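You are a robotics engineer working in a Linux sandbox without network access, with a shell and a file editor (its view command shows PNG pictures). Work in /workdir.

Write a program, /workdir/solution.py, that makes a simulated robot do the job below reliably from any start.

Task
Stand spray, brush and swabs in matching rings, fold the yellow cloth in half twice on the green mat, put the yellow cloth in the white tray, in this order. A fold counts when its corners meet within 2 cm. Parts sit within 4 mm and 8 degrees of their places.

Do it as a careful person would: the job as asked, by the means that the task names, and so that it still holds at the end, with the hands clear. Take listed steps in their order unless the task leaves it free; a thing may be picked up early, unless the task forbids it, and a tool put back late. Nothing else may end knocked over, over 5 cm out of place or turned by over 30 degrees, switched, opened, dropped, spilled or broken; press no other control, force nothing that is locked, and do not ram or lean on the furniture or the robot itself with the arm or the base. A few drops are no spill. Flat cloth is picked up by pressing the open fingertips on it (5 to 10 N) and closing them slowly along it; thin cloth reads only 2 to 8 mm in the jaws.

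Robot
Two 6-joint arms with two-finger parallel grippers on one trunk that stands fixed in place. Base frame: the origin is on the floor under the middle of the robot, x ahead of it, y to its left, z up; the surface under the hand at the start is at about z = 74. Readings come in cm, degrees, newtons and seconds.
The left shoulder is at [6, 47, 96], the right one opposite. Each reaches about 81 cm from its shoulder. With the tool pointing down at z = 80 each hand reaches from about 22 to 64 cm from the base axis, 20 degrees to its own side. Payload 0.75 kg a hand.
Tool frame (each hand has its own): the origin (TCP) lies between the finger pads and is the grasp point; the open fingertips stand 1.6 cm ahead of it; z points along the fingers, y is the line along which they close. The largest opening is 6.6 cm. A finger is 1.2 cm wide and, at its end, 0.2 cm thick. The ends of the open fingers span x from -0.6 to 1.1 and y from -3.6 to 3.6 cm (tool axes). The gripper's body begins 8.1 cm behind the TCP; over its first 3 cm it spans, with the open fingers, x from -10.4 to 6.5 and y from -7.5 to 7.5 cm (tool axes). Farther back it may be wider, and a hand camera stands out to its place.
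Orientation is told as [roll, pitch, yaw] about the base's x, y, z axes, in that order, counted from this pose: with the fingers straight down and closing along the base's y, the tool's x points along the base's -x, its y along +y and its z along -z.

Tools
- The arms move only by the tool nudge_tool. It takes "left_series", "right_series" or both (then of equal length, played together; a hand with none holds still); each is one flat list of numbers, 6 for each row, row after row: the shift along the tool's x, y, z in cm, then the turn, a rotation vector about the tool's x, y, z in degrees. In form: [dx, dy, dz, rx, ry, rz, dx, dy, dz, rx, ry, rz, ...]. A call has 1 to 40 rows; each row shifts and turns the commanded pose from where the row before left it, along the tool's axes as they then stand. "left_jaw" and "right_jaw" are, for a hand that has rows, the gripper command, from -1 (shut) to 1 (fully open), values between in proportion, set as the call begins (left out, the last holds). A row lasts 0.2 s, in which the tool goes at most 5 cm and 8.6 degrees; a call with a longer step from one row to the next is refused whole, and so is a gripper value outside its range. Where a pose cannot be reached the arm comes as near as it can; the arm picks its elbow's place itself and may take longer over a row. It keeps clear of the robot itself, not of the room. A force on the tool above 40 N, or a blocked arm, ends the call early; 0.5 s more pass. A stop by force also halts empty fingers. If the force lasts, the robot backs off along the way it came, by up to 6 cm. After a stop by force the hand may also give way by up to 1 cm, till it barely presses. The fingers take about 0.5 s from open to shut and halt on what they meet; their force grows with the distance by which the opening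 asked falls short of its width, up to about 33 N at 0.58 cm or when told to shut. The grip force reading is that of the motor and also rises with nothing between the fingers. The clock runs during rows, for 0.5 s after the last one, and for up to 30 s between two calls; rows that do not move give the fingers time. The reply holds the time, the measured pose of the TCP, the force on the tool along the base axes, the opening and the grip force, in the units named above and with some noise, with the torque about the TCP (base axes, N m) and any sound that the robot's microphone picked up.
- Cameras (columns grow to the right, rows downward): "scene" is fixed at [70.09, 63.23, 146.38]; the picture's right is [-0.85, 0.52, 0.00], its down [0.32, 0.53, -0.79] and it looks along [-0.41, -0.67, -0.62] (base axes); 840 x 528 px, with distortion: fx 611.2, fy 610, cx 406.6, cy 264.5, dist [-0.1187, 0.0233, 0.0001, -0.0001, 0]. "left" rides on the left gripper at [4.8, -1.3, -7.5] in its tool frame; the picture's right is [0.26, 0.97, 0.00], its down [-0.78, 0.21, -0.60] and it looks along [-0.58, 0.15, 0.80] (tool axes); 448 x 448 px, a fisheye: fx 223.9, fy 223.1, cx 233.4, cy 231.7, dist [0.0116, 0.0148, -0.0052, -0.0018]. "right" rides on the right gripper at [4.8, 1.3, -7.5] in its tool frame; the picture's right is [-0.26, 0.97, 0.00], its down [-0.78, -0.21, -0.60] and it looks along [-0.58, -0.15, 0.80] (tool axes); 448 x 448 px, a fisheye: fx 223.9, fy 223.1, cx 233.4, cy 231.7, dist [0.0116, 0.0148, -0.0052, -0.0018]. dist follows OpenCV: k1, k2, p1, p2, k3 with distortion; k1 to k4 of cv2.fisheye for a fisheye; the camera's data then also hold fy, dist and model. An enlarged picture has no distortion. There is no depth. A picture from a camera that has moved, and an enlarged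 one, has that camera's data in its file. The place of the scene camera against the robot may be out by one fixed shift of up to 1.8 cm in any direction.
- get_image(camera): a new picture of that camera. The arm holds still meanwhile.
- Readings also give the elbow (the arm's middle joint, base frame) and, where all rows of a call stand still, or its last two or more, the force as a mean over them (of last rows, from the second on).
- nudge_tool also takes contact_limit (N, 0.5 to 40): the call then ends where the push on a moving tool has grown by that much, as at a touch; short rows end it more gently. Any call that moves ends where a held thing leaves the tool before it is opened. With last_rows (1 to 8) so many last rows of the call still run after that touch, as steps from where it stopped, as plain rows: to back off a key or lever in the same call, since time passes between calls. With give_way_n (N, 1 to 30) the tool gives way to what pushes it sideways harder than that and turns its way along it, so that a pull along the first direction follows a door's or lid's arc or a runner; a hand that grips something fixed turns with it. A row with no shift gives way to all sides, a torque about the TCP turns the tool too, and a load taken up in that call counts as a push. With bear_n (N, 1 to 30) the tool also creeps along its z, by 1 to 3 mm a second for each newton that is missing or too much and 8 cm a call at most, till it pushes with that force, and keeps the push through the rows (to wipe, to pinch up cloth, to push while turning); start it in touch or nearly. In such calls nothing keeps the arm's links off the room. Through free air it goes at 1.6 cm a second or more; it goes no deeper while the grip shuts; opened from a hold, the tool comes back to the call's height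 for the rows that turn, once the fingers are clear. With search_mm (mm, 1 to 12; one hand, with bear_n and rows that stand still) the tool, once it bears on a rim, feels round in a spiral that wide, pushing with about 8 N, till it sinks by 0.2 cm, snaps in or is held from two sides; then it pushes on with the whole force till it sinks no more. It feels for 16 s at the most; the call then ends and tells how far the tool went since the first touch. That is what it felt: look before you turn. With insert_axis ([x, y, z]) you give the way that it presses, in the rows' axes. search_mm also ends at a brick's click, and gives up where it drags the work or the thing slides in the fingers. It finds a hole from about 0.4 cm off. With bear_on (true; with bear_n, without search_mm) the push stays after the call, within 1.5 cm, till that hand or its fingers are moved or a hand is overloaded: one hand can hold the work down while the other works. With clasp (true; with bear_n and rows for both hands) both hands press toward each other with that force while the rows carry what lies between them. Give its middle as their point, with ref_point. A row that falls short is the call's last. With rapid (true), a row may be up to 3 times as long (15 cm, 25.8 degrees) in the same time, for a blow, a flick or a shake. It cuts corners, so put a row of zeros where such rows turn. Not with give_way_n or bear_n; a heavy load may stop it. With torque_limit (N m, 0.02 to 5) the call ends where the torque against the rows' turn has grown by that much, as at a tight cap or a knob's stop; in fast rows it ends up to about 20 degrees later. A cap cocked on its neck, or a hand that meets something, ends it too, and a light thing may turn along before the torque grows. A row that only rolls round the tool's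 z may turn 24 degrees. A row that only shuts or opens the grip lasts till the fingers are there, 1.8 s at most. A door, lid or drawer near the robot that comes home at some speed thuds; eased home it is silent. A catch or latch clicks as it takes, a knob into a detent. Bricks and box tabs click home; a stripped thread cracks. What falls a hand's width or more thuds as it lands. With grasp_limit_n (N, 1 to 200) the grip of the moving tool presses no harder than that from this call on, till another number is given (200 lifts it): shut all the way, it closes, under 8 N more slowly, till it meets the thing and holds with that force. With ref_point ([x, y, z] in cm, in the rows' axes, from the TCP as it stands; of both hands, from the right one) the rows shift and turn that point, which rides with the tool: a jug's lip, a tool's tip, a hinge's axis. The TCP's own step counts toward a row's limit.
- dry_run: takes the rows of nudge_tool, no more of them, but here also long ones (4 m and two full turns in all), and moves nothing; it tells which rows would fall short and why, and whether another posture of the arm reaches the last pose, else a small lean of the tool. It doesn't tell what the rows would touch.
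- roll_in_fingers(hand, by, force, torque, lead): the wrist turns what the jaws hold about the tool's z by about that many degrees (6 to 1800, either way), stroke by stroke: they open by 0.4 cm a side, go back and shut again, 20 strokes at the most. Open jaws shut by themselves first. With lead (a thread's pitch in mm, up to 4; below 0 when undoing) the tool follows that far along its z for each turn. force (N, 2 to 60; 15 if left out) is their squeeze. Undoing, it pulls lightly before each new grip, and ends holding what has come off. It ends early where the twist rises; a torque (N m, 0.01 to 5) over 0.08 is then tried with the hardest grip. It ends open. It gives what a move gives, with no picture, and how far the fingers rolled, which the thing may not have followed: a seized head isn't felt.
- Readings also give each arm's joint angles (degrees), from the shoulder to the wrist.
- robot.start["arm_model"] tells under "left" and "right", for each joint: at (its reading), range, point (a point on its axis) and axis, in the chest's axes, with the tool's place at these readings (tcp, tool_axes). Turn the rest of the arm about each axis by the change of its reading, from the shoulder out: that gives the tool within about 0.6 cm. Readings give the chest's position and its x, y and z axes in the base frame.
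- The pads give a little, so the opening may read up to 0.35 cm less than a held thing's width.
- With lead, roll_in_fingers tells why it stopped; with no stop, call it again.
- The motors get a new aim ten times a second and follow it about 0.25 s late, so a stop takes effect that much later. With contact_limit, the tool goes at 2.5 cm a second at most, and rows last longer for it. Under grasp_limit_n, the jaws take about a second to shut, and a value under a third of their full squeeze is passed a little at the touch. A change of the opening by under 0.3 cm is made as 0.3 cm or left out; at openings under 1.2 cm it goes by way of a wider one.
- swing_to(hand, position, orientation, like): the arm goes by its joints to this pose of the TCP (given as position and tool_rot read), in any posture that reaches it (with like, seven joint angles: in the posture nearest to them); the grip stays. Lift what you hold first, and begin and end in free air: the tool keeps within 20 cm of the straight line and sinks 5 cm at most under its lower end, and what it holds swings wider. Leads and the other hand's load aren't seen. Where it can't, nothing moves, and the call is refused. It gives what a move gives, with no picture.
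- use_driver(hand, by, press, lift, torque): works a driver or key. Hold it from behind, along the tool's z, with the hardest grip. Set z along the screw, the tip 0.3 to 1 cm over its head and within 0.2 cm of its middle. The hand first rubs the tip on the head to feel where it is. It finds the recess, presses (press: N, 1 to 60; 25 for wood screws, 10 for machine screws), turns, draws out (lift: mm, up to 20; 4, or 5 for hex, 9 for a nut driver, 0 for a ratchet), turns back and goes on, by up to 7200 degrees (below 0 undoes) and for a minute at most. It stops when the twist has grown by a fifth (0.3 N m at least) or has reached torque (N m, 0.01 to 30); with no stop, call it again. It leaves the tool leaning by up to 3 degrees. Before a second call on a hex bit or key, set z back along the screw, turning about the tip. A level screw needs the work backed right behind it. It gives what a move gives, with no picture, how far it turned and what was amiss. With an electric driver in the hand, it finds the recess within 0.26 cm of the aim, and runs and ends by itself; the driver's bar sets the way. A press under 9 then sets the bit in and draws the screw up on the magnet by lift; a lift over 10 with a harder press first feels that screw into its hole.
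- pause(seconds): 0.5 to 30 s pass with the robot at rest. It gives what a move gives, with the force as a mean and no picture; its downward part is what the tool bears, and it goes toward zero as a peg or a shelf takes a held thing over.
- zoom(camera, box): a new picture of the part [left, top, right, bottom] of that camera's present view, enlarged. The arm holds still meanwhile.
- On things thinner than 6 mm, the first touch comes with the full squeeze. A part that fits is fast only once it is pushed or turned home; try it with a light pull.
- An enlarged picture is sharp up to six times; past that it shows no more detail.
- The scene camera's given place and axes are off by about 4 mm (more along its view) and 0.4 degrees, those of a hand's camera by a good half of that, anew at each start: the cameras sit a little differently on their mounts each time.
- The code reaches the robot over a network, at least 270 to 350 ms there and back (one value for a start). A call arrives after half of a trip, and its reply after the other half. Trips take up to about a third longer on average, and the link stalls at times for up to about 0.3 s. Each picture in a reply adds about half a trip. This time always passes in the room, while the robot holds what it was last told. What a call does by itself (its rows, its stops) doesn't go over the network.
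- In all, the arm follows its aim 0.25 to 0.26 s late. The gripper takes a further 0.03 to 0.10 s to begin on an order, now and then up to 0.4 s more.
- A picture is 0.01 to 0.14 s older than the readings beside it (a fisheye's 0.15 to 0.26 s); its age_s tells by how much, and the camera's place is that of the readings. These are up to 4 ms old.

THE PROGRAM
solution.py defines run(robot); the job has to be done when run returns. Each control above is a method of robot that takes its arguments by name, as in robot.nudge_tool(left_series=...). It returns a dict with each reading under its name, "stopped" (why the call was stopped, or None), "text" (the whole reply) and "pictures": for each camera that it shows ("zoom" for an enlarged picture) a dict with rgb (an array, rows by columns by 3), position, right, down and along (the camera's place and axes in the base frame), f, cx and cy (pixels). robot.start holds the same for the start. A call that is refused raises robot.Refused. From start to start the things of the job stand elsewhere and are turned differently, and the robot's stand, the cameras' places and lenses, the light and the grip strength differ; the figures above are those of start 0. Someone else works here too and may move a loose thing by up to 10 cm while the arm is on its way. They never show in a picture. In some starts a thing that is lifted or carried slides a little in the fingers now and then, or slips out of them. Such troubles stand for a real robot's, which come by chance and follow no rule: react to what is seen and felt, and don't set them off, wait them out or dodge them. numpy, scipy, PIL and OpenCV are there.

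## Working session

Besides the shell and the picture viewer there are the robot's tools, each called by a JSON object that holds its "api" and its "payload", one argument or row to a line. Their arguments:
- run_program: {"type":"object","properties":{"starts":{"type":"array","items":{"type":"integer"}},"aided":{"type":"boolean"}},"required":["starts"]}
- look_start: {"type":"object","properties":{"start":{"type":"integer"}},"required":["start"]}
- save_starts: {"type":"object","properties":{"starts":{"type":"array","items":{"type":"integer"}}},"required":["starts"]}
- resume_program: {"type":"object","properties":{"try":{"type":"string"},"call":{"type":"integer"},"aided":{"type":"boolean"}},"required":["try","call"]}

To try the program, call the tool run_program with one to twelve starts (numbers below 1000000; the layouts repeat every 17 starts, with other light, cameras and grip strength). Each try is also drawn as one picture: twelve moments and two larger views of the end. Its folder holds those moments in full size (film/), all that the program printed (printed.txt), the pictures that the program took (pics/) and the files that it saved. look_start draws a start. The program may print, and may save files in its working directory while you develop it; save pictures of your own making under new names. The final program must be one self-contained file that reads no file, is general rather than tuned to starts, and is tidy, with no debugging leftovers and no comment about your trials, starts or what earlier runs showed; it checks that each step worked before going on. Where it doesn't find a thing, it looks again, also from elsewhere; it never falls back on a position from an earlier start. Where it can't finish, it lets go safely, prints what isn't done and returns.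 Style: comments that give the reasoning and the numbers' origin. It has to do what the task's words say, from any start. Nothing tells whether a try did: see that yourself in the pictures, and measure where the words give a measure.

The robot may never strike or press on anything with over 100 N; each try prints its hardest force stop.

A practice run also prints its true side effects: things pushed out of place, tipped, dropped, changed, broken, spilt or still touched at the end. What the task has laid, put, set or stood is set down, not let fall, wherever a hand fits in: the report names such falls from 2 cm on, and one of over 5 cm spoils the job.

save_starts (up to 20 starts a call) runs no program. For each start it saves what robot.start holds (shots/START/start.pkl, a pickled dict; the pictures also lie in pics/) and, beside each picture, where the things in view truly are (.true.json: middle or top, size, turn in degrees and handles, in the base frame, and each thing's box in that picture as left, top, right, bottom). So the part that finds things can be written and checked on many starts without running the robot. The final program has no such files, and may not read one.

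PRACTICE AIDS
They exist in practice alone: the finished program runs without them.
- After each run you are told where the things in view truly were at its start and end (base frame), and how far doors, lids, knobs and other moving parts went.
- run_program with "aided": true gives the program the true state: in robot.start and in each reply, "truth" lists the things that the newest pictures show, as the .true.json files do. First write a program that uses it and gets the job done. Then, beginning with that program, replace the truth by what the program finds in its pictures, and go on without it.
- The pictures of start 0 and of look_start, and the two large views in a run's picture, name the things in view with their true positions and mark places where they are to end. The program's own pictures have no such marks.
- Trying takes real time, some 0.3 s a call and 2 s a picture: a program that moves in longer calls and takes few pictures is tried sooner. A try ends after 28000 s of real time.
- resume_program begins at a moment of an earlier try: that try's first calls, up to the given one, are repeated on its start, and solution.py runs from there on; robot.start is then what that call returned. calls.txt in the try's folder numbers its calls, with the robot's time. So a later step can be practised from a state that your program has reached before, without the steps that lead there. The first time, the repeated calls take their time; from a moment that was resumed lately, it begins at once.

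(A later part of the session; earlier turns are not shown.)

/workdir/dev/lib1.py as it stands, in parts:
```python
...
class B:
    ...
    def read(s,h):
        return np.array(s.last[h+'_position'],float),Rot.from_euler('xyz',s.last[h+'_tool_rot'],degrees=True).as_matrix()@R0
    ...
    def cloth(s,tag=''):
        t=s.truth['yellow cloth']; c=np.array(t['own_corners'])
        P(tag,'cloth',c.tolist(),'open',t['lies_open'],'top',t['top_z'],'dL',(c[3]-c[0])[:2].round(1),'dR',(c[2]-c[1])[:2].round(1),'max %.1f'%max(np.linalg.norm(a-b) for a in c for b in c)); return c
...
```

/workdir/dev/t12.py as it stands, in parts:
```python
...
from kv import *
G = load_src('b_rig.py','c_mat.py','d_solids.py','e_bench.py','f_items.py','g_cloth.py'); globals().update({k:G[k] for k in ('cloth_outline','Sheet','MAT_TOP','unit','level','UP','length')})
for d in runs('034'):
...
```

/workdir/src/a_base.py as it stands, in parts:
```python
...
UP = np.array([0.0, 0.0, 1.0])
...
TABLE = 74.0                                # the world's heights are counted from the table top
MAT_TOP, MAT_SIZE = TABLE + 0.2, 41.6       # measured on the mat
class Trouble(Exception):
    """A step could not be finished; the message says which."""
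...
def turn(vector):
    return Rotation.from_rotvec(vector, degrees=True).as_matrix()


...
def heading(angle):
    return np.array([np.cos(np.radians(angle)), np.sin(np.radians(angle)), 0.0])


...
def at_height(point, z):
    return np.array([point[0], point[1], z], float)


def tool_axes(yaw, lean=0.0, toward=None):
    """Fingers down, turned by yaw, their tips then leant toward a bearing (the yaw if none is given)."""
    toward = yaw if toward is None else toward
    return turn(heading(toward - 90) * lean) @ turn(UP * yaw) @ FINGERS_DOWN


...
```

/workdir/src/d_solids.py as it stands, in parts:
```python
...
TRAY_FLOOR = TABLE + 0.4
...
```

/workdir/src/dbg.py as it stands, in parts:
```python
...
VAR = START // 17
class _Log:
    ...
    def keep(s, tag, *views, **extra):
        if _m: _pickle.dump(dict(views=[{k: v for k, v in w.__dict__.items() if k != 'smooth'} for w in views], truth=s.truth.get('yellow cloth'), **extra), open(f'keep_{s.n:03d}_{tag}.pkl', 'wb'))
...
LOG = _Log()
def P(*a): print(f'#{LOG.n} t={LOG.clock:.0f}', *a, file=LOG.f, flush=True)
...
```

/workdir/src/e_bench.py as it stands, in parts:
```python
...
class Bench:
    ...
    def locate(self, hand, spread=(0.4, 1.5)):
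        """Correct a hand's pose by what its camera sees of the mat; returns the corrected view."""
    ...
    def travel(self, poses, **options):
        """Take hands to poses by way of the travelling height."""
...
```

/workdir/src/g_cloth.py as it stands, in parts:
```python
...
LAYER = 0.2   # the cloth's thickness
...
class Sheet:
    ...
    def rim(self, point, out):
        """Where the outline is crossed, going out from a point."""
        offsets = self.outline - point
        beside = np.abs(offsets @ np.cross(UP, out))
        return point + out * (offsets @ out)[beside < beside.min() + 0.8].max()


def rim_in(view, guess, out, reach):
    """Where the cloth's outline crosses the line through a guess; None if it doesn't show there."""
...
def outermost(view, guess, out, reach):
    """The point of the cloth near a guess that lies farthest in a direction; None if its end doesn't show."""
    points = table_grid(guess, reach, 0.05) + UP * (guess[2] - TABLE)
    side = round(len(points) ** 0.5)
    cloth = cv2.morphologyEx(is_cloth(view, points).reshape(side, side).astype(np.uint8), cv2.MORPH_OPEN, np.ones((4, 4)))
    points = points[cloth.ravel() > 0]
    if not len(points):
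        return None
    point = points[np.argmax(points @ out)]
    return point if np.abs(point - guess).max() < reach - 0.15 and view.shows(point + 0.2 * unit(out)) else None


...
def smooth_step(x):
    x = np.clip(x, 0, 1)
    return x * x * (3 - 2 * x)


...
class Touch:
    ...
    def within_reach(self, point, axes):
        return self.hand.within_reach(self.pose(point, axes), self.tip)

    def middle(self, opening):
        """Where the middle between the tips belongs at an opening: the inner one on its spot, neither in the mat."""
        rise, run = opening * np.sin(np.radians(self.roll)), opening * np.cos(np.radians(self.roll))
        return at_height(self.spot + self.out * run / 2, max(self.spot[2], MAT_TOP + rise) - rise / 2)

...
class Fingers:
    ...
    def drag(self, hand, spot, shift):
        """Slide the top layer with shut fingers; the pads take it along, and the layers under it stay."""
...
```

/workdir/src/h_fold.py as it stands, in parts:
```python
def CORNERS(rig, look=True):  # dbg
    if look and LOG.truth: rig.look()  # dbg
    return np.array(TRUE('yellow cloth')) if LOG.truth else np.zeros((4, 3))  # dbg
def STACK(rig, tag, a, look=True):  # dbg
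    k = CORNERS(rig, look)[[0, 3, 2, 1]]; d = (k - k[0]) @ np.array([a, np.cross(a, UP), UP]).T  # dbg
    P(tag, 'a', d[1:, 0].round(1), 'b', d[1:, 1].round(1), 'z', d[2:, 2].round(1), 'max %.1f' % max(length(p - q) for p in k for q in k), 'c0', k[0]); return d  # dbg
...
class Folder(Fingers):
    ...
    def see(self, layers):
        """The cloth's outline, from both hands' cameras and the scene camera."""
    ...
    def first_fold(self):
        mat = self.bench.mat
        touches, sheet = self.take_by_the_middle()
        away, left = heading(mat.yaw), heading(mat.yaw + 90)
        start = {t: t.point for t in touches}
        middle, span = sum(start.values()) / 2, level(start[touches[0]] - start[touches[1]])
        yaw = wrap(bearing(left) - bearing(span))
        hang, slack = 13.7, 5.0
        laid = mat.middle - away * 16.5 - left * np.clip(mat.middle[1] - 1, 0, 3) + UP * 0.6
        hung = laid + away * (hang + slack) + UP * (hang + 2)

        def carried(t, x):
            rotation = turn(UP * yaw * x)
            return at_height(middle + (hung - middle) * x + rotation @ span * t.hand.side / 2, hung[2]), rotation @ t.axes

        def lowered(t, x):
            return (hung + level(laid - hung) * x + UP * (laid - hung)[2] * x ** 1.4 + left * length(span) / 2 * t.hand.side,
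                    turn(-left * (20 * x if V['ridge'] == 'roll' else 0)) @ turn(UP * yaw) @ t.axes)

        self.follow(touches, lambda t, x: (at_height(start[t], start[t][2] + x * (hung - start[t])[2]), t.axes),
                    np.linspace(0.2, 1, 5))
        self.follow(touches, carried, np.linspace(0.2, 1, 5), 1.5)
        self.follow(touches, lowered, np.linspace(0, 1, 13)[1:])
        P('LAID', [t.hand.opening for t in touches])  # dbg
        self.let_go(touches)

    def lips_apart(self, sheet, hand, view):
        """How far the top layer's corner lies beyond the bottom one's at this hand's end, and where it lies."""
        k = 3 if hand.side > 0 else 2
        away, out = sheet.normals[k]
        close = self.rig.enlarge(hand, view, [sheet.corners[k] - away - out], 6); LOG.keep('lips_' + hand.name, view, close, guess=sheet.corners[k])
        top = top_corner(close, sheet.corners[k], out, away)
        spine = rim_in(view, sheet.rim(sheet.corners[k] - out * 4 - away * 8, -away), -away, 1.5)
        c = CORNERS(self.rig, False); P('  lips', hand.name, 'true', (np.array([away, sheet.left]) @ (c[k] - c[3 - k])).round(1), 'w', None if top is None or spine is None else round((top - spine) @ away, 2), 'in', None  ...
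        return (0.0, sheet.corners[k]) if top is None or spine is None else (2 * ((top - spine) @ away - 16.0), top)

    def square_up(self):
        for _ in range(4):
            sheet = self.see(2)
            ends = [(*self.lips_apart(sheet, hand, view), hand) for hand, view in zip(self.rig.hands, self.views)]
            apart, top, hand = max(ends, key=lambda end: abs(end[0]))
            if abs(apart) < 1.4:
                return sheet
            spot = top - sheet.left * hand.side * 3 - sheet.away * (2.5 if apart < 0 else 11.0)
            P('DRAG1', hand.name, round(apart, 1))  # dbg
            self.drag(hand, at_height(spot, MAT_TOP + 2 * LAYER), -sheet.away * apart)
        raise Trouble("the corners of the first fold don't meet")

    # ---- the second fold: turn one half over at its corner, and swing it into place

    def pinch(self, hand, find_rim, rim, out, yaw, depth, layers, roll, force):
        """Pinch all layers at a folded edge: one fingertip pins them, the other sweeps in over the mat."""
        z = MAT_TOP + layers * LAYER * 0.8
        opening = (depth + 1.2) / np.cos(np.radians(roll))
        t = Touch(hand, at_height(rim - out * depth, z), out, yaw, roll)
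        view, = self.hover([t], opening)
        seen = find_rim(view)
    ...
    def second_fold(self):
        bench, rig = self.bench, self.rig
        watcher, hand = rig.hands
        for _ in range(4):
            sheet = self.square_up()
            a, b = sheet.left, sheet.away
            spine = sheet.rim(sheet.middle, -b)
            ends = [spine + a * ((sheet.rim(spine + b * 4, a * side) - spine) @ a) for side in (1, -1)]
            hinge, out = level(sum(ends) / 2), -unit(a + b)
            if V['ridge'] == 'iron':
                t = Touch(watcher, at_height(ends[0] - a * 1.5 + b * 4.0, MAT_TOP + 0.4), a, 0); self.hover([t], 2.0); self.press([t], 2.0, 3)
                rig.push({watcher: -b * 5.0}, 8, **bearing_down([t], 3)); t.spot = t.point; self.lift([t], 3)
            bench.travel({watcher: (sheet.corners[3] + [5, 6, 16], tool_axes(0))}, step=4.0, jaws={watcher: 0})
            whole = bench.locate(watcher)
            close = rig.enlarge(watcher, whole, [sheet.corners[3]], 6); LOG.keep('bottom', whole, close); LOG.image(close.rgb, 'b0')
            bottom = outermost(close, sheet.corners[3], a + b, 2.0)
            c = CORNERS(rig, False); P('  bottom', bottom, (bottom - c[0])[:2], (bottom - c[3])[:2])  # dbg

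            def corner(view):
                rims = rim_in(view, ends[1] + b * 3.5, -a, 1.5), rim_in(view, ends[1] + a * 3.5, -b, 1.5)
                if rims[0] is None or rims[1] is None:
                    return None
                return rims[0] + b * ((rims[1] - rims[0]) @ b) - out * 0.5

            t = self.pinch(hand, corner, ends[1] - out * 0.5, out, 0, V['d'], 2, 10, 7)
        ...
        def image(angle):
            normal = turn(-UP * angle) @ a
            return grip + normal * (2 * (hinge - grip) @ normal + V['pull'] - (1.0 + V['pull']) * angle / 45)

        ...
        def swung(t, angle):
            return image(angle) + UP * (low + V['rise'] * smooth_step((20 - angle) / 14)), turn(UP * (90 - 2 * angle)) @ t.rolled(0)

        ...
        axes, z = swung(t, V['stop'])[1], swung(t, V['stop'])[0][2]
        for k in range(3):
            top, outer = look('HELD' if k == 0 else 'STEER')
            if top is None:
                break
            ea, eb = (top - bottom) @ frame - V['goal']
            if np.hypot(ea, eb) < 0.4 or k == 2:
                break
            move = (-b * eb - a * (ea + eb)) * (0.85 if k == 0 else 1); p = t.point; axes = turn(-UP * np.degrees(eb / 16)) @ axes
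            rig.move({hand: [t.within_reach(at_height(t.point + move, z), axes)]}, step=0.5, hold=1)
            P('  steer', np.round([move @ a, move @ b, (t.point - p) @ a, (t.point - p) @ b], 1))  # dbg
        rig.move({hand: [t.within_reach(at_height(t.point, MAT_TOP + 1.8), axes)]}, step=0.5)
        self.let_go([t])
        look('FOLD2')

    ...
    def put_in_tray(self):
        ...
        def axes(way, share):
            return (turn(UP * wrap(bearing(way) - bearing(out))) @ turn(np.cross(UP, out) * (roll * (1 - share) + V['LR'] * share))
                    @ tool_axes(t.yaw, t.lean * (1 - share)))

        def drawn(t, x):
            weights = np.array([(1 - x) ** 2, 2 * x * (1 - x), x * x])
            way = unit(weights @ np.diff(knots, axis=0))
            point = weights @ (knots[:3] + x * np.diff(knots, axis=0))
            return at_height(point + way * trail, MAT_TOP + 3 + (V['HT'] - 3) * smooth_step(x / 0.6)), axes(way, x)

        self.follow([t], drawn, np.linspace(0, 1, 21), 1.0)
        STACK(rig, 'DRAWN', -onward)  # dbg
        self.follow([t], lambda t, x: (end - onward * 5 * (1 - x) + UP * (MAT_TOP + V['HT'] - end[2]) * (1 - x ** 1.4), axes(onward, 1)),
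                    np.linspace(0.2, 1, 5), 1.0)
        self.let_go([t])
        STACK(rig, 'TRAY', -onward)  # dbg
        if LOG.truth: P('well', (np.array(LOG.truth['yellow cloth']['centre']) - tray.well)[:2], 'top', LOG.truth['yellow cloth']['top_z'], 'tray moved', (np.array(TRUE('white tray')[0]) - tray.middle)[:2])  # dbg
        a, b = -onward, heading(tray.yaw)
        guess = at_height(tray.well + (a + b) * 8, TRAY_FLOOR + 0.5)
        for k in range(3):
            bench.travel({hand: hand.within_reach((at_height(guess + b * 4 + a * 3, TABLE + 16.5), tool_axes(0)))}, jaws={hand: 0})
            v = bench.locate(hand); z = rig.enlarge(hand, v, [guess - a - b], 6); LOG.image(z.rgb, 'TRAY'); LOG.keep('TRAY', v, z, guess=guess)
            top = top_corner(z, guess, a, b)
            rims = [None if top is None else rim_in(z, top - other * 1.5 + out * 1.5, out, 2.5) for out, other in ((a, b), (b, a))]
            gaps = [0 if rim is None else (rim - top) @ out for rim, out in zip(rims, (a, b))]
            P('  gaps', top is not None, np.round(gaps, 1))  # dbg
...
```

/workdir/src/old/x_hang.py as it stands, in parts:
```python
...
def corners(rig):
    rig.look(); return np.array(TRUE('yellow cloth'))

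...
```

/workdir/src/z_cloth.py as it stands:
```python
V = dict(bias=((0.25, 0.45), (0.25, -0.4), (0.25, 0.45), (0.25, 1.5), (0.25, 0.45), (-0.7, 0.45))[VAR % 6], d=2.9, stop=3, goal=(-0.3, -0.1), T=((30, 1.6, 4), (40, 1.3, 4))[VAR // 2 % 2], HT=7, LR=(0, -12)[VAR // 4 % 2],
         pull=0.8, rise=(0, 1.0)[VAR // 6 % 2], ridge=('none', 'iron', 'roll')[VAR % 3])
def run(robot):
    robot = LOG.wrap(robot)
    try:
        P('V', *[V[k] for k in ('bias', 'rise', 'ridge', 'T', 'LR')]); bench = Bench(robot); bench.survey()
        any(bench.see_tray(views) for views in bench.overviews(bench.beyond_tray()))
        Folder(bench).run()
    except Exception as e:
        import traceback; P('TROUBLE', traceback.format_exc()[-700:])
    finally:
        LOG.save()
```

View /tmp/m.png

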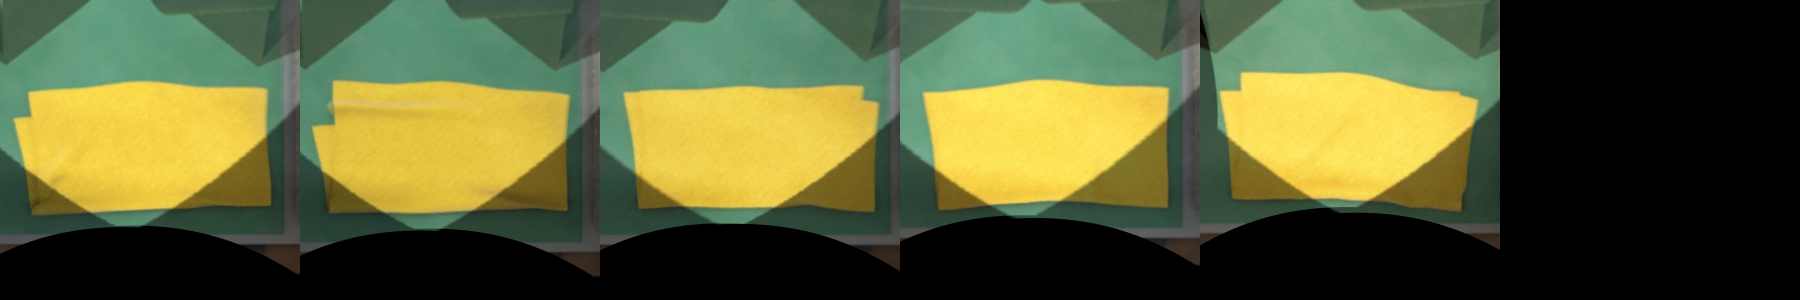

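```bash
cd /workdir/src; cp h_fold.py old/h_fold_040.py; python3 - <<'E'
import re
s=open('g_cloth.py').read()
old=s[s.index("    points = points[cloth.ravel() > 0]\n"):s.index("    point = points[np.argmax(points @ out)]")]
new='''    if not cloth.any():
        return None
    # The floor beyond the table's edge is reddish too: only the patch that lies farthest inward is the cloth.
    patches = cv2.connectedComponents(cloth)[1].ravel()
    points = points[patches == patches[np.argmin(np.where(patches, points @ out, np.inf))]]
'''
s=s.replace(old,new); open('g_cloth.py','w').write(s)

s=open('h_fold.py').read()
s=s.replace("""laid = mat.middle - away * 16.5 - left * np.clip(mat.middle[1] - 1, 0, 3) + UP * 0.6""","""laid = mat.middle - away * 16.5 + left * (3.0 if V['LR'] else -np.clip(mat.middle[1] - 1, 0, 3)) + UP * 0.6""")
a=s.index("    def lips_apart"); b=s.index("    # ---- the second fold")
s=s[:a]+'''    def lips_apart(self, sheet, hand, view):
        """How far the corners at this hand's end lie apart across the fold, and the longer layer's edge there."""
        out = sheet.left * hand.side
        point = sheet.middle + out * ((sheet.outline @ out).max() - 3.5 - sheet.middle @ out)
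        guesses = [(sheet.rim(point, way), way) for way in (sheet.away, -sheet.away)]
        lip, spine = [guess if (rim := rim_in(view, guess, way, 1.5)) is None else rim for guess, way in guesses]
        c = CORNERS(self.rig, False); k = 3 if hand.side > 0 else 2; P('  lips', hand.name, 'true', (np.array([sheet.away, sheet.left]) @ (c[k] - c[3 - k])).round(1), 'w', round((lip - spine) @ sheet.away, 1))  # dbg
        return 2.5 * ((lip - spine) @ sheet.away - 16.15), spine

    def square_up(self):
        tried = {}
        for _ in range(6):
            sheet = self.see(2)
            ends = [(*self.lips_apart(sheet, hand, view), hand) for hand, view in zip(self.rig.hands, self.views)]
            apart, spine, hand = max(ends, key=lambda end: end[0])
            if apart < 1.4:
                return sheet
            way, before = tried.get(hand, (-1, np.inf))
            way = -way if apart > before else way
            tried[hand] = way, apart
            spot = spine + sheet.away * (6.0 if way < 0 else 13.0 - apart / 2)
            P('DRAG1', hand.name, round(apart * way, 1))  # dbg
            self.drag(hand, at_height(spot, MAT_TOP + 2 * LAYER), sheet.away * apart * way)
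        raise Trouble("the corners of the first fold don't meet")

'''+s[b:]
s=s.replace("watcher, hand = rig.hands\n","watcher, hand = rig.hands[::-1] if V['LR'] else rig.hands\n        far, spin = (3 if watcher.side > 0 else 2), UP * watcher.side\n")
s=s.replace("a, b = sheet.left, sheet.away\n            spine","a, b = sheet.left * watcher.side, sheet.away\n            spine")
a=s.index("            if V['ridge'] == 'iron':"); b=s.index("            bench.travel({watcher: (sheet.corners[3]")
s=s[:a]+s[b:]
s=s.replace("sheet.corners[3] + [5, 6, 16]","sheet.corners[far] + [5, 6 * watcher.side, 16]").replace("sheet.corners[3]","sheet.corners[far]")
s=s.replace("(bottom - c[0])[:2], (bottom - c[3])[:2]","(bottom - c[3 - far])[:2], (bottom - c[far])[:2]")
s=s.replace("turn(-UP * angle) @ a","turn(-spin * angle) @ a").replace("turn(UP * (90 - 2 * angle))","turn(spin * (90 - 2 * angle))").replace("turn(-UP * np.degrees(eb / 16))","turn(-spin * np.degrees(eb / 16))")
s=s.replace("V['LR'] * share","V['R'] * share")
s=s.replace("""k = CORNERS(rig, look)[[0, 3, 2, 1]]; d = (k - k[0]) @ np.array([a, np.cross(a, UP), UP]).T""","""k = CORNERS(rig, look)[[1, 2, 3, 0] if V['LR'] else [0, 3, 2, 1]]; a = a * np.sign(a[1]); d = (k - k[0]) @ np.array([a * (-1 if V['LR'] else 1), np.cross(a, UP), UP]).T""")
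s=s.replace("MAT_TOP + 3 + (V['HT'] - 3) * smooth_step(x / 0.6)","MAT_TOP + 3 + (V['HT'] - 3) * smooth_step(x / (0.3 if V['LR'] else 0.6))")
a=s.index("        a, b = -onward, heading(tray.yaw)")
s=s[:a]+'''        guess = at_height(tray.well, TRAY_FLOOR + 0.5)
        bench.travel({hand: hand.within_reach((at_height(guess, TABLE + 22), tool_axes(0)))}, jaws={hand: 0})
        v = bench.locate(hand); LOG.image(v.rgb, 'TRAY'); LOG.keep('TRAY', v, guess=guess)
'''
open('h_fold.py','w').write(s)
s=open('z_cloth.py').read()
s="""V = dict(bias=((0.6, 0.6), (0.75, 0.75), (0.9, 0.9), (0.6, 0.6), (1.05, 1.05), (0.75, 1.6))[VAR % 6], d=2.9, stop=3, goal=(-0.35, 0), T=((30, 1.6, 4), (20, 2.0, 4), (12, 2.4, 5))[VAR % 3], HT=7, R=0, LR=1,
         pull=0.8, rise=1.0, ridge=('none', 'roll')[VAR // 2 % 2])
"""+s[s.index("def run"):].replace("'rise', 'ridge', 'T', 'LR'","'ridge', 'T'")
open('z_cloth.py','w').write(s)
E
./mk.sh b_rig.py c_mat.py d_solids.py e_bench.py f_items.py g_cloth.py h_fold.py z_cloth.py; python3 -c "
print([17*v+l for v,l in zip(range(12),(1,3,11,2,6,10,4,15,16,9,13,5))])"
```

```text
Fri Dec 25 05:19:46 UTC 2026
[1, 20, 45, 53, 74, 95, 106, 134, 152, 162, 183, 192]
```

{"api": "run_program", "payload": {
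  "starts": [1,20,45,53,74,95,106,134,152,162,183,192],
  "aided": true
}}

```text
start 1: the program ran to its end; ended at 268 s after 128 calls; force stops 0; side effects: none; picture: runs/041_start1/film.png
truly, at the start (base frame, cm): screen spray middle [67.2, -24.4, 79.6], turned -13.0 degrees; dust brush middle [61.3, -25.4, 78.2], turned -84.0 degrees; swab tube middle [62.6, -31.8, 78.0], turned 173.0 degrees; yellow cloth middle [46.0, 10.0, 74.3], its own corners [[29.6, 26.9, 74.3], [29.3, -5.4, 74.3], [61.6, -6.2, 74.3], [61.8, 26.1, 74.3]], 100% lying open; green mat top [47.3, 8.0, 74.2], turned 90.0 degrees; white tray top [39.1, -25.0, 74.4], turned 90.0 degrees; white tray middle [41.8, -25.0, 75.7], turned -90.0 degrees; battery cell middle [38.8, -43.0, 75.5], turned 90.0 degrees; battery cell middle [34.8, -43.0, 75.5], turned -90.0 degrees; battery cell middle [42.8, -43.0, 75.5], turned 90.0 degrees; battery cell middle [46.8, -43.0, 75.5], turned -90.0 degrees; cell rest middle [44.8, -43.0, 74.5], turned -90.0 degrees; battery cell middle [50.8, -43.0, 75.5], turned -90.0 degrees; battery cell middle [54.8, -43.0, 75.5], turned 90.0 degrees
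truly, at the end (base frame, cm): screen spray middle [67.2, -24.4, 79.6], turned -13.0 degrees; dust brush middle [61.3, -25.4, 78.2], turned -84.0 degrees; swab tube middle [62.6, -31.8, 78.0], turned 173.0 degrees; yellow cloth middle [37.3, -13.1, 75.8], its own corners [[45.4, -32.2, 74.7], [43.4, -3.4, 74.3], [41.3, -6.8, 74.3], [42.9, -14.6, 75.9]], 39% lying open; green mat top [47.3, 8.0, 74.2], turned 90.0 degrees; white tray top [39.1, -25.0, 74.4], turned 90.0 degrees; white tray middle [41.8, -25.0, 75.7], turned -90.0 degrees; battery cell middle [38.8, -43.0, 75.5], turned 90.0 degrees; battery cell middle [42.8, -43.0, 75.5], turned 90.0 degrees; battery cell middle [34.8, -43.0, 75.5], turned -90.0 degrees; battery cell middle [46.8, -43.0, 75.5], turned -90.0 degrees; cell rest middle [44.8, -43.0, 74.5], turned -90.0 degrees; battery cell middle [50.8, -43.0, 75.5], turned -90.0 degrees; battery cell middle [54.8, -43.0, 75.5], turned 90.0 degrees; port board middle [48.8, 58.8, 75.6], turned -90.0 degrees; loudspeaker middle [54.7, 58.8, 75.7], turned -90.0 degrees

start 20: the program ran to its end; ended at 209 s after 110 calls; force stops 1, the hardest at 40 N; side effects: none; picture: runs/041_start20/film.png
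truly, at the start (base frame, cm): screen spray middle [63.0, -22.0, 79.6], turned 85.0 degrees; dust brush middle [58.3, -20.8, 78.2], turned 3.0 degrees; swab tube middle [67.3, -28.1, 78.0], turned 127.0 degrees; yellow cloth middle [45.0, 7.6, 74.3], its own corners [[26.7, 22.7, 74.3], [30.0, -9.4, 74.3], [62.2, -6.9, 74.3], [58.9, 25.3, 74.3]], 100% lying open; green mat top [47.3, 8.0, 74.2], turned 90.0 degrees; white tray top [39.1, -25.0, 74.4], turned 90.0 degrees; white tray middle [41.8, -25.0, 75.7], turned -90.0 degrees; battery cell middle [34.8, -43.0, 75.5], turned -90.0 degrees; battery cell middle [38.8, -43.0, 75.5], turned 90.0 degrees; battery cell middle [42.8, -43.0, 75.5], turned 90.0 degrees; battery cell middle [46.8, -43.0, 75.5], turned -90.0 degrees; cell rest middle [44.8, -43.0, 74.5], turned -90.0 degrees; battery cell middle [50.8, -43.0, 75.5], turned -90.0 degrees; battery cell middle [54.8, -43.0, 75.5], turned 90.0 degrees
truly, at the end (base frame, cm): screen spray middle [63.0, -22.0, 79.6], turned 85.0 degrees; dust brush middle [58.3, -20.8, 78.2], turned 3.0 degrees; swab tube middle [67.3, -28.1, 78.0], turned 127.0 degrees; yellow cloth middle [38.5, -16.4, 75.8], its own corners [[48.1, -27.1, 74.6], [46.9, -2.5, 74.7], [42.8, -17.8, 74.5], [40.3, -16.2, 76.6]], 37% lying open; green mat top [47.3, 8.0, 74.2], turned 90.0 degrees; white tray top [39.1, -25.0, 74.4], turned 90.0 degrees; white tray middle [41.8, -25.0, 75.7], turned -90.0 degrees; battery cell middle [38.8, -43.0, 75.5], turned 90.0 degrees; battery cell middle [42.8, -43.0, 75.5], turned 90.0 degrees; battery cell middle [34.8, -43.0, 75.5], turned -90.0 degrees; battery cell middle [46.8, -43.0, 75.5], turned -90.0 degrees; cell rest middle [44.8, -43.0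, 74.5], turned -90.0 degrees; battery cell middle [50.8, -43.0, 75.5], turned -90.0 degrees; battery cell middle [54.8, -43.0, 75.5], turned 90.0 degrees; port board middle [48.8, 58.8, 75.6], turned -90.0 degrees; loudspeaker middle [54.7, 58.8, 75.7], turned -90.0 degrees

start 45: the program ran to its end; ended at 217 s after 113 calls; force stops 1, the hardest at 40 N; side effects: none; picture: runs/041_start45/film.png
truly, at the start (base frame, cm): screen spray middle [59.4, -21.9, 79.6], turned -11.0 degrees; dust brush middle [61.1, -36.8, 78.2], turned 155.0 degrees; swab tube middle [58.9, -27.8, 78.0], turned -26.0 degrees; yellow cloth middle [45.3, 7.2, 74.3], its own corners [[26.5, 21.6, 74.3], [31.0, -10.4, 74.3], [63.0, -6.6, 74.3], [58.5, 25.4, 74.3]], 100% lying open; green mat top [47.3, 8.0, 74.2], turned 90.0 degrees; white tray top [39.1, -25.0, 74.4], turned 90.0 degrees; minus contact middle [35.6, -83.1, 75.5], turned -90.0 degrees; bridge contact middle [42.2, -83.1, 75.5], turned -90.0 degrees; contact rest middle [44.8, -85.5, 74.5], turned -90.0 degrees; lower battery shell middle [44.8, -64.0, 74.6], turned -90.0 degrees; upper battery shell middle [56.3, -64.0, 74.7], turned -90.0 degrees; battery cell middle [34.8, -43.0, 75.5], turned -90.0 degrees; white tray middle [41.8, -25.0, 75.7], turned -90.0 degrees; battery cell middle [38.8, -43.0, 75.5], turned 90.0 degrees; battery cell middle [42.8, -43.0, 75.5], turned 90.0 degrees
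truly, at the end (base frame, cm): screen spray middle [59.4, -21.9, 79.6], turned -11.0 degrees; dust brush middle [61.1, -36.8, 78.2], turned 155.0 degrees; swab tube middle [58.9, -27.8, 78.0], turned -26.0 degrees; yellow cloth middle [39.5, -21.5, 75.8], its own corners [[47.7, -30.8, 74.8], [43.5, -14.6, 74.1], [47.1, -30.7, 74.5], [43.7, -31.5, 74.8]], 27% lying open; green mat top [47.3, 8.0, 74.2], turned 90.0 degrees; white tray top [39.1, -25.0, 74.4], turned 90.0 degrees; white tray middle [41.8, -25.0, 75.7], turned -90.0 degrees; battery cell middle [38.8, -43.0, 75.5], turned 90.0 degrees; battery cell middle [42.8, -43.0, 75.5], turned 90.0 degrees; battery cell middle [34.8, -43.0, 75.5], turned -90.0 degrees; battery cell middle [46.8, -43.0, 75.5], turned -90.0 degrees; cell rest middle [44.8, -43.0, 74.5], turned -90.0 degrees; battery cell middle [50.8, -43.0, 75.5], turned -90.0 degrees; battery cell middle [54.8, -43.0, 75.5], turned 90.0 degrees; port board middle [48.8, 58.8, 75.6], turned -90.0 degrees; loudspeaker middle [54.7, 58.8, 75.7], turned -90.0 degrees

start 53: the program ran to its end; ended at 220 s after 135 calls; force stops 0; side effects: none; picture: runs/041_start53/film.png
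truly, at the start (base frame, cm): screen spray middle [71.4, -23.9, 79.6], turned 0.0 degrees; dust brush middle [58.7, -35.9, 78.2], turned -178.0 degrees; swab tube middle [58.8, -26.3, 78.0], turned -145.0 degrees; yellow cloth middle [50.5, -1.5, 74.3], its own corners [[31.9, 13.1, 74.3], [35.9, -18.9, 74.3], [68.0, -15.5, 74.3], [64.0, 16.5, 74.3]], 100% lying open; green mat top [47.3, -2.0, 74.2], turned 90.0 degrees; white tray top [39.1, -35.0, 74.4], turned 90.0 degrees; white tray middle [41.8, -35.0, 75.7], turned -90.0 degrees; battery cell middle [42.8, -53.0, 75.5], turned 90.0 degrees; battery cell middle [46.8, -53.0, 75.5], turned -90.0 degrees; battery cell middle [38.8, -53.0, 75.5], turned 90.0 degrees; battery cell middle [50.8, -53.0, 75.5], turned -90.0 degrees; cell rest middle [44.8, -53.0, 74.5], turned -90.0 degrees; battery cell middle [34.8, -53.0, 75.5], turned -90.0 degrees; battery cell middle [54.8, -53.0, 75.5], turned 90.0 degrees
truly, at the end (base frame, cm): screen spray middle [71.4, -23.9, 79.6], turned 0.0 degrees; dust brush middle [58.7, -35.9, 78.2], turned -178.0 degrees; swab tube middle [58.8, -26.3, 78.0], turned -145.0 degrees; yellow cloth middle [37.3, -7.2, 74.7], its own corners [[47.3, -13.7, 74.4], [43.2, -14.3, 74.3], [44.3, -15.7, 74.3], [46.2, -13.8, 74.3]], 28% lying open; green mat top [47.3, -2.0, 74.2], turned 90.0 degrees; white tray top [39.1, -35.0, 74.4], turned 90.0 degrees; white tray middle [41.8, -35.0, 75.7], turned -90.0 degrees; port board middle [48.8, 48.8, 75.6], turned -90.0 degrees; battery cell middle [38.8, -53.0, 75.5], turned 90.0 degrees; battery cell middle [42.8, -53.0, 75.5], turned 90.0 degrees; battery cell middle [34.8, -53.0, 75.5], turned -90.0 degrees; loudspeaker middle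 [54.7, 48.8, 75.7], turned -90.0 degrees; cell rest middle [44.8, -53.0, 74.5], turned -90.0 degrees; battery cell middle [46.8, -53.0, 75.5], turned -90.0 degrees; phone battery middle [48.7, 55.4, 75.7], turned -90.0 degrees; battery cell middle [50.8, -53.0, 75.5], turned -90.0 degrees

start 74: the program ran to its end; ended at 223 s after 120 calls; force stops 1, the hardest at 40 N; side effects: none; picture: runs/041_start74/film.png
truly, at the start (base frame, cm): screen spray middle [61.7, -24.2, 79.6], turned 8.0 degrees; dust brush middle [62.6, -29.8, 78.2], turned 40.0 degrees; swab tube middle [70.8, -25.1, 78.0], turned -26.0 degrees; yellow cloth middle [49.1, 4.6, 74.3], its own corners [[30.7, 19.5, 74.3], [34.2, -12.6, 74.3], [66.4, -9.7, 74.3], [62.9, 22.4, 74.3]], 100% lying open; green mat top [47.3, 8.0, 74.2], turned 90.0 degrees; white tray top [39.1, -25.0, 74.4], turned 90.0 degrees; battery cell middle [38.8, -43.0, 75.5], turned 90.0 degrees; battery cell middle [42.8, -43.0, 75.5], turned 90.0 degrees; white tray middle [41.8, -25.0, 75.7], turned -90.0 degrees; battery cell middle [34.8, -43.0, 75.5], turned -90.0 degrees; battery cell middle [46.8, -43.0, 75.5], turned -90.0 degrees; cell rest middle [44.8, -43.0, 74.5], turned -90.0 degrees; battery cell middle [50.8, -43.0, 75.5], turned -90.0 degrees; battery cell middle [54.8, -43.0, 75.5], turned 90.0 degrees; lower battery shell middle [44.8, -64.0, 74.6], turned -90.0 degrees
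truly, at the end (base frame, cm): screen spray middle [61.7, -24.2, 79.6], turned 8.0 degrees; dust brush middle [62.6, -29.8, 78.2], turned 40.0 degrees; swab tube middle [70.8, -25.1, 78.0], turned -26.0 degrees; yellow cloth middle [37.5, -22.3, 75.3], its own corners [[44.1, -33.2, 74.7], [47.1, -12.3, 74.5], [45.2, -30.8, 74.5], [45.6, -31.2, 74.8]], 34% lying open; green mat top [47.3, 8.0, 74.2], turned 90.0 degrees; white tray top [39.1, -25.0, 74.4], turned 90.0 degrees; white tray middle [41.8, -25.0, 75.7], turned -90.0 degrees; battery cell middle [38.8, -43.0, 75.5], turned 90.0 degrees; battery cell middle [34.8, -43.0, 75.5], turned -90.0 degrees; battery cell middle [42.8, -43.0, 75.5], turned 90.0 degrees; battery cell middle [46.8, -43.0, 75.5], turned -90.0 degrees; cell rest middle [44.8, -43.0, 74.5], turned -90.0 degrees; battery cell middle [50.8, -43.0, 75.5], turned -90.0 degrees; battery cell middle [54.8, -43.0, 75.5], turned 90.0 degrees; port board middle [48.8, 58.8, 75.6], turned -90.0 degrees; loudspeaker middle [54.7, 58.8, 75.7], turned -90.0 degrees

start 95: the program ran to its end; ended at 147 s after 92 calls; force stops 0; side effects: none; picture: runs/041_start95/film.png
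truly, at the start (base frame, cm): screen spray middle [68.1, -14.7, 79.6], turned 152.0 degrees; dust brush middle [72.3, -28.3, 78.2], turned -13.0 degrees; swab tube middle [62.2, -30.9, 78.0], turned -96.0 degrees; yellow cloth middle [45.4, 7.4, 74.3], its own corners [[27.6, 23.0, 74.3], [29.9, -9.2, 74.3], [62.2, -7.6, 74.3], [59.8, 24.7, 74.3]], 100% lying open; green mat top [47.3, 8.0, 74.2], turned 90.0 degrees; white tray top [39.1, -25.0, 74.4], turned 90.0 degrees; white tray middle [41.8, -25.0, 75.7], turned -90.0 degrees; battery cell middle [38.8, -43.0, 75.5], turned 90.0 degrees; battery cell middle [42.8, -43.0, 75.5], turned 90.0 degrees; battery cell middle [34.8, -43.0, 75.5], turned -90.0 degrees; battery cell middle [46.8, -43.0, 75.5], turned -90.0 degrees; cell rest middle [44.8, -43.0, 74.5], turned -90.0 degrees; battery cell middle [50.8, -43.0, 75.5], turned -90.0 degrees; battery cell middle [54.8, -43.0, 75.5], turned 90.0 degrees; lower battery shell middle [44.8, -64.0, 74.6], turned -90.0 degrees
truly, at the end (base frame, cm): screen spray middle [68.1, -14.7, 79.6], turned 152.0 degrees; dust brush middle [72.3, -28.3, 78.2], turned -13.0 degrees; swab tube middle [62.2, -30.9, 78.0], turned -96.0 degrees; yellow cloth middle [38.2, 15.4, 74.7], its own corners [[42.5, 32.1, 74.1], [46.5, 0.8, 74.3], [46.1, -0.6, 74.3], [43.1, 30.0, 74.5]], 48% lying open; green mat top [47.3, 8.0, 74.2], turned 90.0 degrees; white tray top [39.1, -25.0, 74.4], turned 90.0 degrees; white tray middle [41.8, -25.0, 75.7], turned -90.0 degrees; port board middle [48.8, 58.8, 75.6], turned -90.0 degrees; battery cell middle [46.8, -43.0, 75.5], turned -90.0 degrees; battery cell middle [50.8, -43.0, 75.5], turned -90.0 degrees; battery cell middle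 [42.8, -43.0, 75.5], turned 90.0 degrees; cell rest middle [44.8, -43.0, 74.5], turned -90.0 degrees; battery cell middle [54.8, -43.0, 75.5], turned 90.0 degrees; battery cell middle [38.8, -43.0, 75.5], turned 90.0 degrees; loudspeaker middle [54.7, 58.8, 75.7], turned -90.0 degrees; battery cell middle [34.8, -43.0, 75.5], turned -90.0 degrees

start 106: the program ran to its end; ended at 287 s after 160 calls; force stops 0; side effects: none; picture: runs/041_start106/film.png
truly, at the start (base frame, cm): screen spray middle [63.7, -40.5, 79.6], turned -136.0 degrees; dust brush middle [59.7, -25.6, 78.2], turned -145.0 degrees; swab tube middle [68.8, -22.4, 78.0], turned -136.0 degrees; yellow cloth middle [47.5, 6.2, 74.3], its own corners [[29.7, 21.9, 74.3], [32.0, -10.4, 74.3], [64.2, -8.8, 74.3], [62.0, 23.4, 74.3]], 100% lying open; green mat top [47.3, 3.0, 74.2], turned 90.0 degrees; white tray top [39.1, -30.0, 74.4], turned 90.0 degrees; minus contact middle [35.6, -88.1, 75.5], turned -90.0 degrees; bridge contact middle [42.2, -88.1, 75.5], turned -90.0 degrees; lower battery shell middle [44.8, -69.0, 74.6], turned -90.0 degrees; contact rest middle [44.8, -90.5, 74.5], turned -90.0 degrees; battery cell middle [34.8, -48.0, 75.5], turned -90.0 degrees; upper battery shell middle [56.3, -69.0, 74.7], turned -90.0 degrees; battery cell middle [38.8, -48.0, 75.5], turned 90.0 degrees
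truly, at the end (base frame, cm): screen spray middle [63.7, -40.5, 79.6], turned -136.0 degrees; dust brush middle [59.7, -25.6, 78.2], turned -145.0 degrees; swab tube middle [68.8, -22.4, 78.0], turned -136.0 degrees; yellow cloth middle [39.5, -23.3, 76.1], its own corners [[48.9, -31.1, 74.7], [46.6, -15.1, 74.3], [42.0, -36.9, 75.9], [44.6, -34.0, 74.8]], 31% lying open; green mat top [47.3, 3.0, 74.2], turned 90.0 degrees; white tray top [39.1, -30.0, 74.4], turned 90.0 degrees; white tray middle [41.8, -30.0, 75.7], turned -90.0 degrees; battery cell middle [38.8, -48.0, 75.5], turned 90.0 degrees; battery cell middle [42.8, -48.0, 75.5], turned 90.0 degrees; battery cell middle [34.8, -48.0, 75.5], turned -90.0 degrees; battery cell middle [46.8, -48.0, 75.5], turned -90.0 degrees; cell rest middle [44.8, -48.0, 74.5], turned -90.0 degrees; battery cell middle [50.8, -48.0, 75.5], turned -90.0 degrees; battery cell middle [54.8, -48.0, 75.5], turned 90.0 degrees; port board middle [48.8, 53.8, 75.6], turned -90.0 degrees; loudspeaker middle [54.7, 53.8, 75.7], turned -90.0 degrees

start 134: the program ran to its end; ended at 156 s after 87 calls; force stops 0; side effects: none; picture: runs/041_start134/film.png
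truly, at the start (base frame, cm): screen spray middle [65.6, -42.1, 79.6], turned 99.0 degrees; dust brush middle [62.4, -29.7, 78.2], turned -149.0 degrees; swab tube middle [59.4, -42.3, 78.0], turned 51.0 degrees; yellow cloth middle [46.4, 0.3, 74.3], its own corners [[29.2, 16.6, 74.3], [30.3, -15.7, 74.3], [62.6, -15.3, 74.3], [61.5, 17.0, 74.3]], 100% lying open; green mat top [47.3, -2.0, 74.2], turned 90.0 degrees; white tray top [39.1, -35.0, 74.4], turned 90.0 degrees; white tray middle [41.8, -35.0, 75.7], turned -90.0 degrees; battery cell middle [34.8, -53.0, 75.5], turned -90.0 degrees; battery cell middle [38.8, -53.0, 75.5], turned 90.0 degrees; battery cell middle [42.8, -53.0, 75.5], turned 90.0 degrees; battery cell middle [46.8, -53.0, 75.5], turned -90.0 degrees; cell rest middle [44.8, -53.0, 74.5], turned -90.0 degrees; battery cell middle [50.8, -53.0, 75.5], turned -90.0 degrees; battery cell middle [54.8, -53.0, 75.5], turned 90.0 degrees
truly, at the end (base frame, cm): screen spray middle [65.6, -42.1, 79.6], turned 99.0 degrees; dust brush middle [62.4, -29.7, 78.2], turned -149.0 degrees; swab tube middle [59.4, -42.3, 78.0], turned 51.0 degrees; yellow cloth middle [38.5, -32.8, 75.2], its own corners [[47.0, -41.8, 74.9], [49.1, -26.0, 76.5], [47.1, -40.3, 74.5], [45.2, -42.1, 74.7]], 32% lying open; green mat top [47.3, -2.0, 74.2], turned 90.0 degrees; white tray top [39.1, -35.0, 74.4], turned 90.0 degrees; white tray middle [41.8, -35.0, 75.7], turned -90.0 degrees; battery cell middle [38.8, -53.0, 75.5], turned 90.0 degrees; battery cell middle [42.8, -53.0, 75.5], turned 90.0 degrees; battery cell middle [34.8, -53.0, 75.5], turned -90.0 degrees; battery cell middle [46.8, -53.0, 75.5], turned -90.0 degrees; cell rest middle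 [44.8, -53.0, 74.5], turned -90.0 degrees; battery cell middle [50.8, -53.0, 75.5], turned -90.0 degrees; battery cell middle [54.8, -53.0, 75.5], turned 90.0 degrees; port board middle [48.8, 48.8, 75.6], turned -90.0 degrees; loudspeaker middle [54.7, 48.8, 75.7], turned -90.0 degrees

start 152: the program ran to its end; ended at 218 s after 119 calls; force stops 0; side effects: none; picture: runs/041_start152/film.png
truly, at the start (base frame, cm): screen spray middle [60.2, -24.7, 79.6], turned 162.0 degrees; dust brush middle [66.1, -20.2, 78.2], turned 82.0 degrees; swab tube middle [71.7, -24.4, 78.0], turned -24.0 degrees; yellow cloth middle [45.5, 6.0, 74.3], its own corners [[27.3, 21.2, 74.3], [30.4, -11.0, 74.3], [62.6, -8.6, 74.3], [59.5, 23.6, 74.3]], 100% lying open; green mat top [47.3, 8.0, 74.2], turned 90.0 degrees; white tray top [39.1, -25.0, 74.4], turned 90.0 degrees; battery cell middle [46.8, -43.0, 75.5], turned -90.0 degrees; battery cell middle [50.8, -43.0, 75.5], turned -90.0 degrees; battery cell middle [42.8, -43.0, 75.5], turned 90.0 degrees; battery cell middle [54.8, -43.0, 75.5], turned 90.0 degrees; white tray middle [41.8, -25.0, 75.7], turned -90.0 degrees; cell rest middle [44.8, -43.0, 74.5], turned -90.0 degrees; battery cell middle [38.8, -43.0, 75.5], turned 90.0 degrees; battery cell middle [34.8, -43.0, 75.5], turned -90.0 degrees; upper battery shell middle [56.3, -64.0, 74.7], turned -90.0 degrees; lower battery shell middle [44.8, -64.0, 74.6], turned -90.0 degrees
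truly, at the end (base frame, cm): screen spray middle [60.2, -24.7, 79.6], turned 162.0 degrees; dust brush middle [66.1, -20.2, 78.2], turned 82.0 degrees; swab tube middle [71.7, -24.4, 78.0], turned -24.0 degrees; yellow cloth middle [37.7, -21.4, 75.6], its own corners [[46.1, -31.1, 74.6], [47.9, -13.0, 74.9], [46.2, -29.1, 74.5], [44.7, -29.1, 74.6]], 31% lying open; green mat top [47.3, 8.0, 74.2], turned 90.0 degrees; white tray top [39.1, -25.0, 74.4], turned 90.0 degrees; white tray middle [41.8, -25.0, 75.7], turned -90.0 degrees; battery cell middle [38.8, -43.0, 75.5], turned 90.0 degrees; battery cell middle [34.8, -43.0, 75.5], turned -90.0 degrees; battery cell middle [42.8, -43.0, 75.5], turned 90.0 degrees; battery cell middle [46.8, -43.0, 75.5], turned -90.0 degrees; cell rest middle [44.8, -43.0, 74.5], turned -90.0 degrees; battery cell middle [50.8, -43.0, 75.5], turned -90.0 degrees; battery cell middle [54.8, -43.0, 75.5], turned 90.0 degrees; port board middle [48.8, 58.8, 75.6], turned -90.0 degrees; loudspeaker middle [54.7, 58.8, 75.7], turned -90.0 degrees

start 162: the program ran to its end; ended at 157 s after 83 calls; force stops 2, the hardest at 40 N; side effects: none; picture: runs/041_start162/film.png
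truly, at the start (base frame, cm): screen spray middle [60.0, -22.8, 79.6], turned 149.0 degrees; dust brush middle [60.8, -35.2, 78.2], turned -93.0 degrees; swab tube middle [68.4, -33.7, 78.0], turned -13.0 degrees; yellow cloth middle [45.0, 10.9, 74.3], its own corners [[26.7, 25.9, 74.3], [30.1, -6.2, 74.3], [62.2, -3.5, 74.3], [58.8, 28.6, 74.3]], 100% lying open; green mat top [47.3, 8.0, 74.2], turned 90.0 degrees; white tray top [39.1, -25.0, 74.4], turned 90.0 degrees; white tray middle [41.8, -25.0, 75.7], turned -90.0 degrees; battery cell middle [38.8, -43.0, 75.5], turned 90.0 degrees; battery cell middle [34.8, -43.0, 75.5], turned -90.0 degrees; battery cell middle [42.8, -43.0, 75.5], turned 90.0 degrees; battery cell middle [46.8, -43.0, 75.5], turned -90.0 degrees; cell rest middle [44.8, -43.0, 74.5], turned -90.0 degrees; battery cell middle [50.8, -43.0, 75.5], turned -90.0 degrees; battery cell middle [54.8, -43.0, 75.5], turned 90.0 degrees
truly, at the end (base frame, cm): screen spray middle [60.0, -22.8, 79.6], turned 149.0 degrees; dust brush middle [60.8, -35.2, 78.2], turned -93.0 degrees; swab tube middle [68.4, -33.7, 78.0], turned -13.0 degrees; yellow cloth middle [38.3, -22.4, 75.3], its own corners [[48.9, -29.5, 74.7], [46.2, -11.9, 74.3], [45.2, -32.6, 74.5], [44.6, -33.1, 74.7]], 34% lying open; green mat top [47.3, 8.0, 74.2], turned 90.0 degrees; white tray top [39.1, -25.0, 74.4], turned 90.0 degrees; white tray middle [41.8, -25.0, 75.7], turned -90.0 degrees; battery cell middle [38.8, -43.0, 75.5], turned 90.0 degrees; battery cell middle [42.8, -43.0, 75.5], turned 90.0 degrees; battery cell middle [34.8, -43.0, 75.5], turned -90.0 degrees; battery cell middle [46.8, -43.0, 75.5], turned -90.0 degrees; cell rest middle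 [44.8, -43.0, 74.5], turned -90.0 degrees; battery cell middle [50.8, -43.0, 75.5], turned -90.0 degrees; battery cell middle [54.8, -43.0, 75.5], turned 90.0 degrees; port board middle [48.8, 58.8, 75.6], turned -90.0 degrees; phone battery middle [48.7, 65.4, 75.7], turned -90.0 degrees

start 183: the program ran to its end; ended at 161 s after 88 calls; force stops 1, the hardest at 40 N; side effects: none; picture: runs/041_start183/film.png
truly, at the start (base frame, cm): screen spray middle [66.5, -18.6, 79.6], turned 165.0 degrees; dust brush middle [65.7, -30.4, 78.2], turned -76.0 degrees; swab tube middle [60.9, -41.2, 78.0], turned 7.0 degrees; yellow cloth middle [45.7, 5.7, 74.3], its own corners [[27.6, 21.0, 74.3], [30.5, -11.2, 74.3], [62.7, -9.0, 74.3], [59.8, 23.2, 74.3]], 100% lying open; green mat top [47.3, 8.0, 74.2], turned 90.0 degrees; white tray top [39.1, -25.0, 74.4], turned 90.0 degrees; battery cell middle [42.8, -43.0, 75.5], turned 90.0 degrees; battery cell middle [46.8, -43.0, 75.5], turned -90.0 degrees; battery cell middle [38.8, -43.0, 75.5], turned 90.0 degrees; battery cell middle [50.8, -43.0, 75.5], turned -90.0 degrees; cell rest middle [44.8, -43.0, 74.5], turned -90.0 degrees; battery cell middle [34.8, -43.0, 75.5], turned -90.0 degrees; battery cell middle [54.8, -43.0, 75.5], turned 90.0 degrees; white tray middle [41.8, -25.0, 75.7], turned -90.0 degrees; lower battery shell middle [44.8, -64.0, 74.6], turned -90.0 degrees; upper battery shell middle [56.3, -64.0, 74.7], turned -90.0 degrees
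truly, at the end (base frame, cm): screen spray middle [66.5, -18.6, 79.6], turned 165.0 degrees; dust brush middle [65.7, -30.4, 78.2], turned -76.0 degrees; swab tube middle [60.9, -41.2, 78.0], turned 7.0 degrees; yellow cloth middle [37.9, -13.7, 75.9], its own corners [[44.8, -33.0, 74.6], [46.1, -2.1, 74.9], [43.9, -6.0, 74.3], [44.0, -12.5, 74.4]], 38% lying open; green mat top [47.3, 8.0, 74.2], turned 90.0 degrees; white tray top [39.1, -25.0, 74.4], turned 90.0 degrees; white tray middle [41.8, -25.0, 75.7], turned -90.0 degrees; battery cell middle [38.8, -43.0, 75.5], turned 90.0 degrees; battery cell middle [42.8, -43.0, 75.5], turned 90.0 degrees; battery cell middle [34.8, -43.0, 75.5], turned -90.0 degrees; battery cell middle [46.8, -43.0, 75.5], turned -90.0 degrees; cell rest middle [44.8, -43.0, 74.5], turned -90.0 degrees; battery cell middle [50.8, -43.0, 75.5], turned -90.0 degrees; battery cell middle [54.8, -43.0, 75.5], turned 90.0 degrees; port board middle [48.8, 58.8, 75.6], turned -90.0 degrees; loudspeaker middle [54.7, 58.8, 75.7], turned -90.0 degrees

start 192: the program ran to its end; ended at 201 s after 110 calls; force stops 0; side effects: none; picture: runs/041_start192/film.png
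truly, at the start (base frame, cm): screen spray middle [72.9, -24.1, 79.6], turned 88.0 degrees; dust brush middle [60.4, -28.3, 78.2], turned -36.0 degrees; swab tube middle [61.7, -41.7, 78.0], turned 133.0 degrees; yellow cloth middle [48.7, -3.0, 74.3], its own corners [[29.2, 10.5, 74.3], [35.2, -21.3, 74.3], [67.0, -16.0, 74.3], [61.1, 15.8, 74.3]], 100% lying open; green mat top [47.3, -2.0, 74.2], turned 90.0 degrees; white tray top [39.1, -35.0, 74.4], turned 90.0 degrees; white tray middle [41.8, -35.0, 75.7], turned -90.0 degrees; battery cell middle [34.8, -53.0, 75.5], turned -90.0 degrees; battery cell middle [38.8, -53.0, 75.5], turned 90.0 degrees; battery cell middle [42.8, -53.0, 75.5], turned 90.0 degrees; battery cell middle [46.8, -53.0, 75.5], turned -90.0 degrees; cell rest middle [44.8, -53.0, 74.5], turned -90.0 degrees; battery cell middle [50.8, -53.0, 75.5], turned -90.0 degrees; battery cell middle [54.8, -53.0, 75.5], turned 90.0 degrees
truly, at the end (base frame, cm): screen spray middle [72.9, -24.1, 79.6], turned 88.0 degrees; dust brush middle [60.4, -28.3, 78.2], turned -36.0 degrees; swab tube middle [61.7, -41.7, 78.0], turned 133.0 degrees; yellow cloth middle [38.4, -32.4, 75.2], its own corners [[47.8, -40.7, 74.6], [49.3, -26.6, 76.9], [47.0, -40.2, 74.5], [43.7, -42.0, 74.6]], 31% lying open; green mat top [47.3, -2.0, 74.2], turned 90.0 degrees; white tray top [39.1, -35.0, 74.4], turned 90.0 degrees; white tray middle [41.8, -35.0, 75.7], turned -90.0 degrees; battery cell middle [38.8, -53.0, 75.5], turned 90.0 degrees; battery cell middle [42.8, -53.0, 75.5], turned 90.0 degrees; battery cell middle [34.8, -53.0, 75.5], turned -90.0 degrees; battery cell middle [46.8, -53.0, 75.5], turned -90.0 degrees; cell rest middle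 [44.8, -53.0, 74.5], turned -90.0 degrees; battery cell middle [50.8, -53.0, 75.5], turned -90.0 degrees; battery cell middle [54.8, -53.0, 75.5], turned 90.0 degrees; port board middle [48.8, 48.8, 75.6], turned -90.0 degrees; loudspeaker middle [54.7, 48.8, 75.7], turned -90.0 degrees
```

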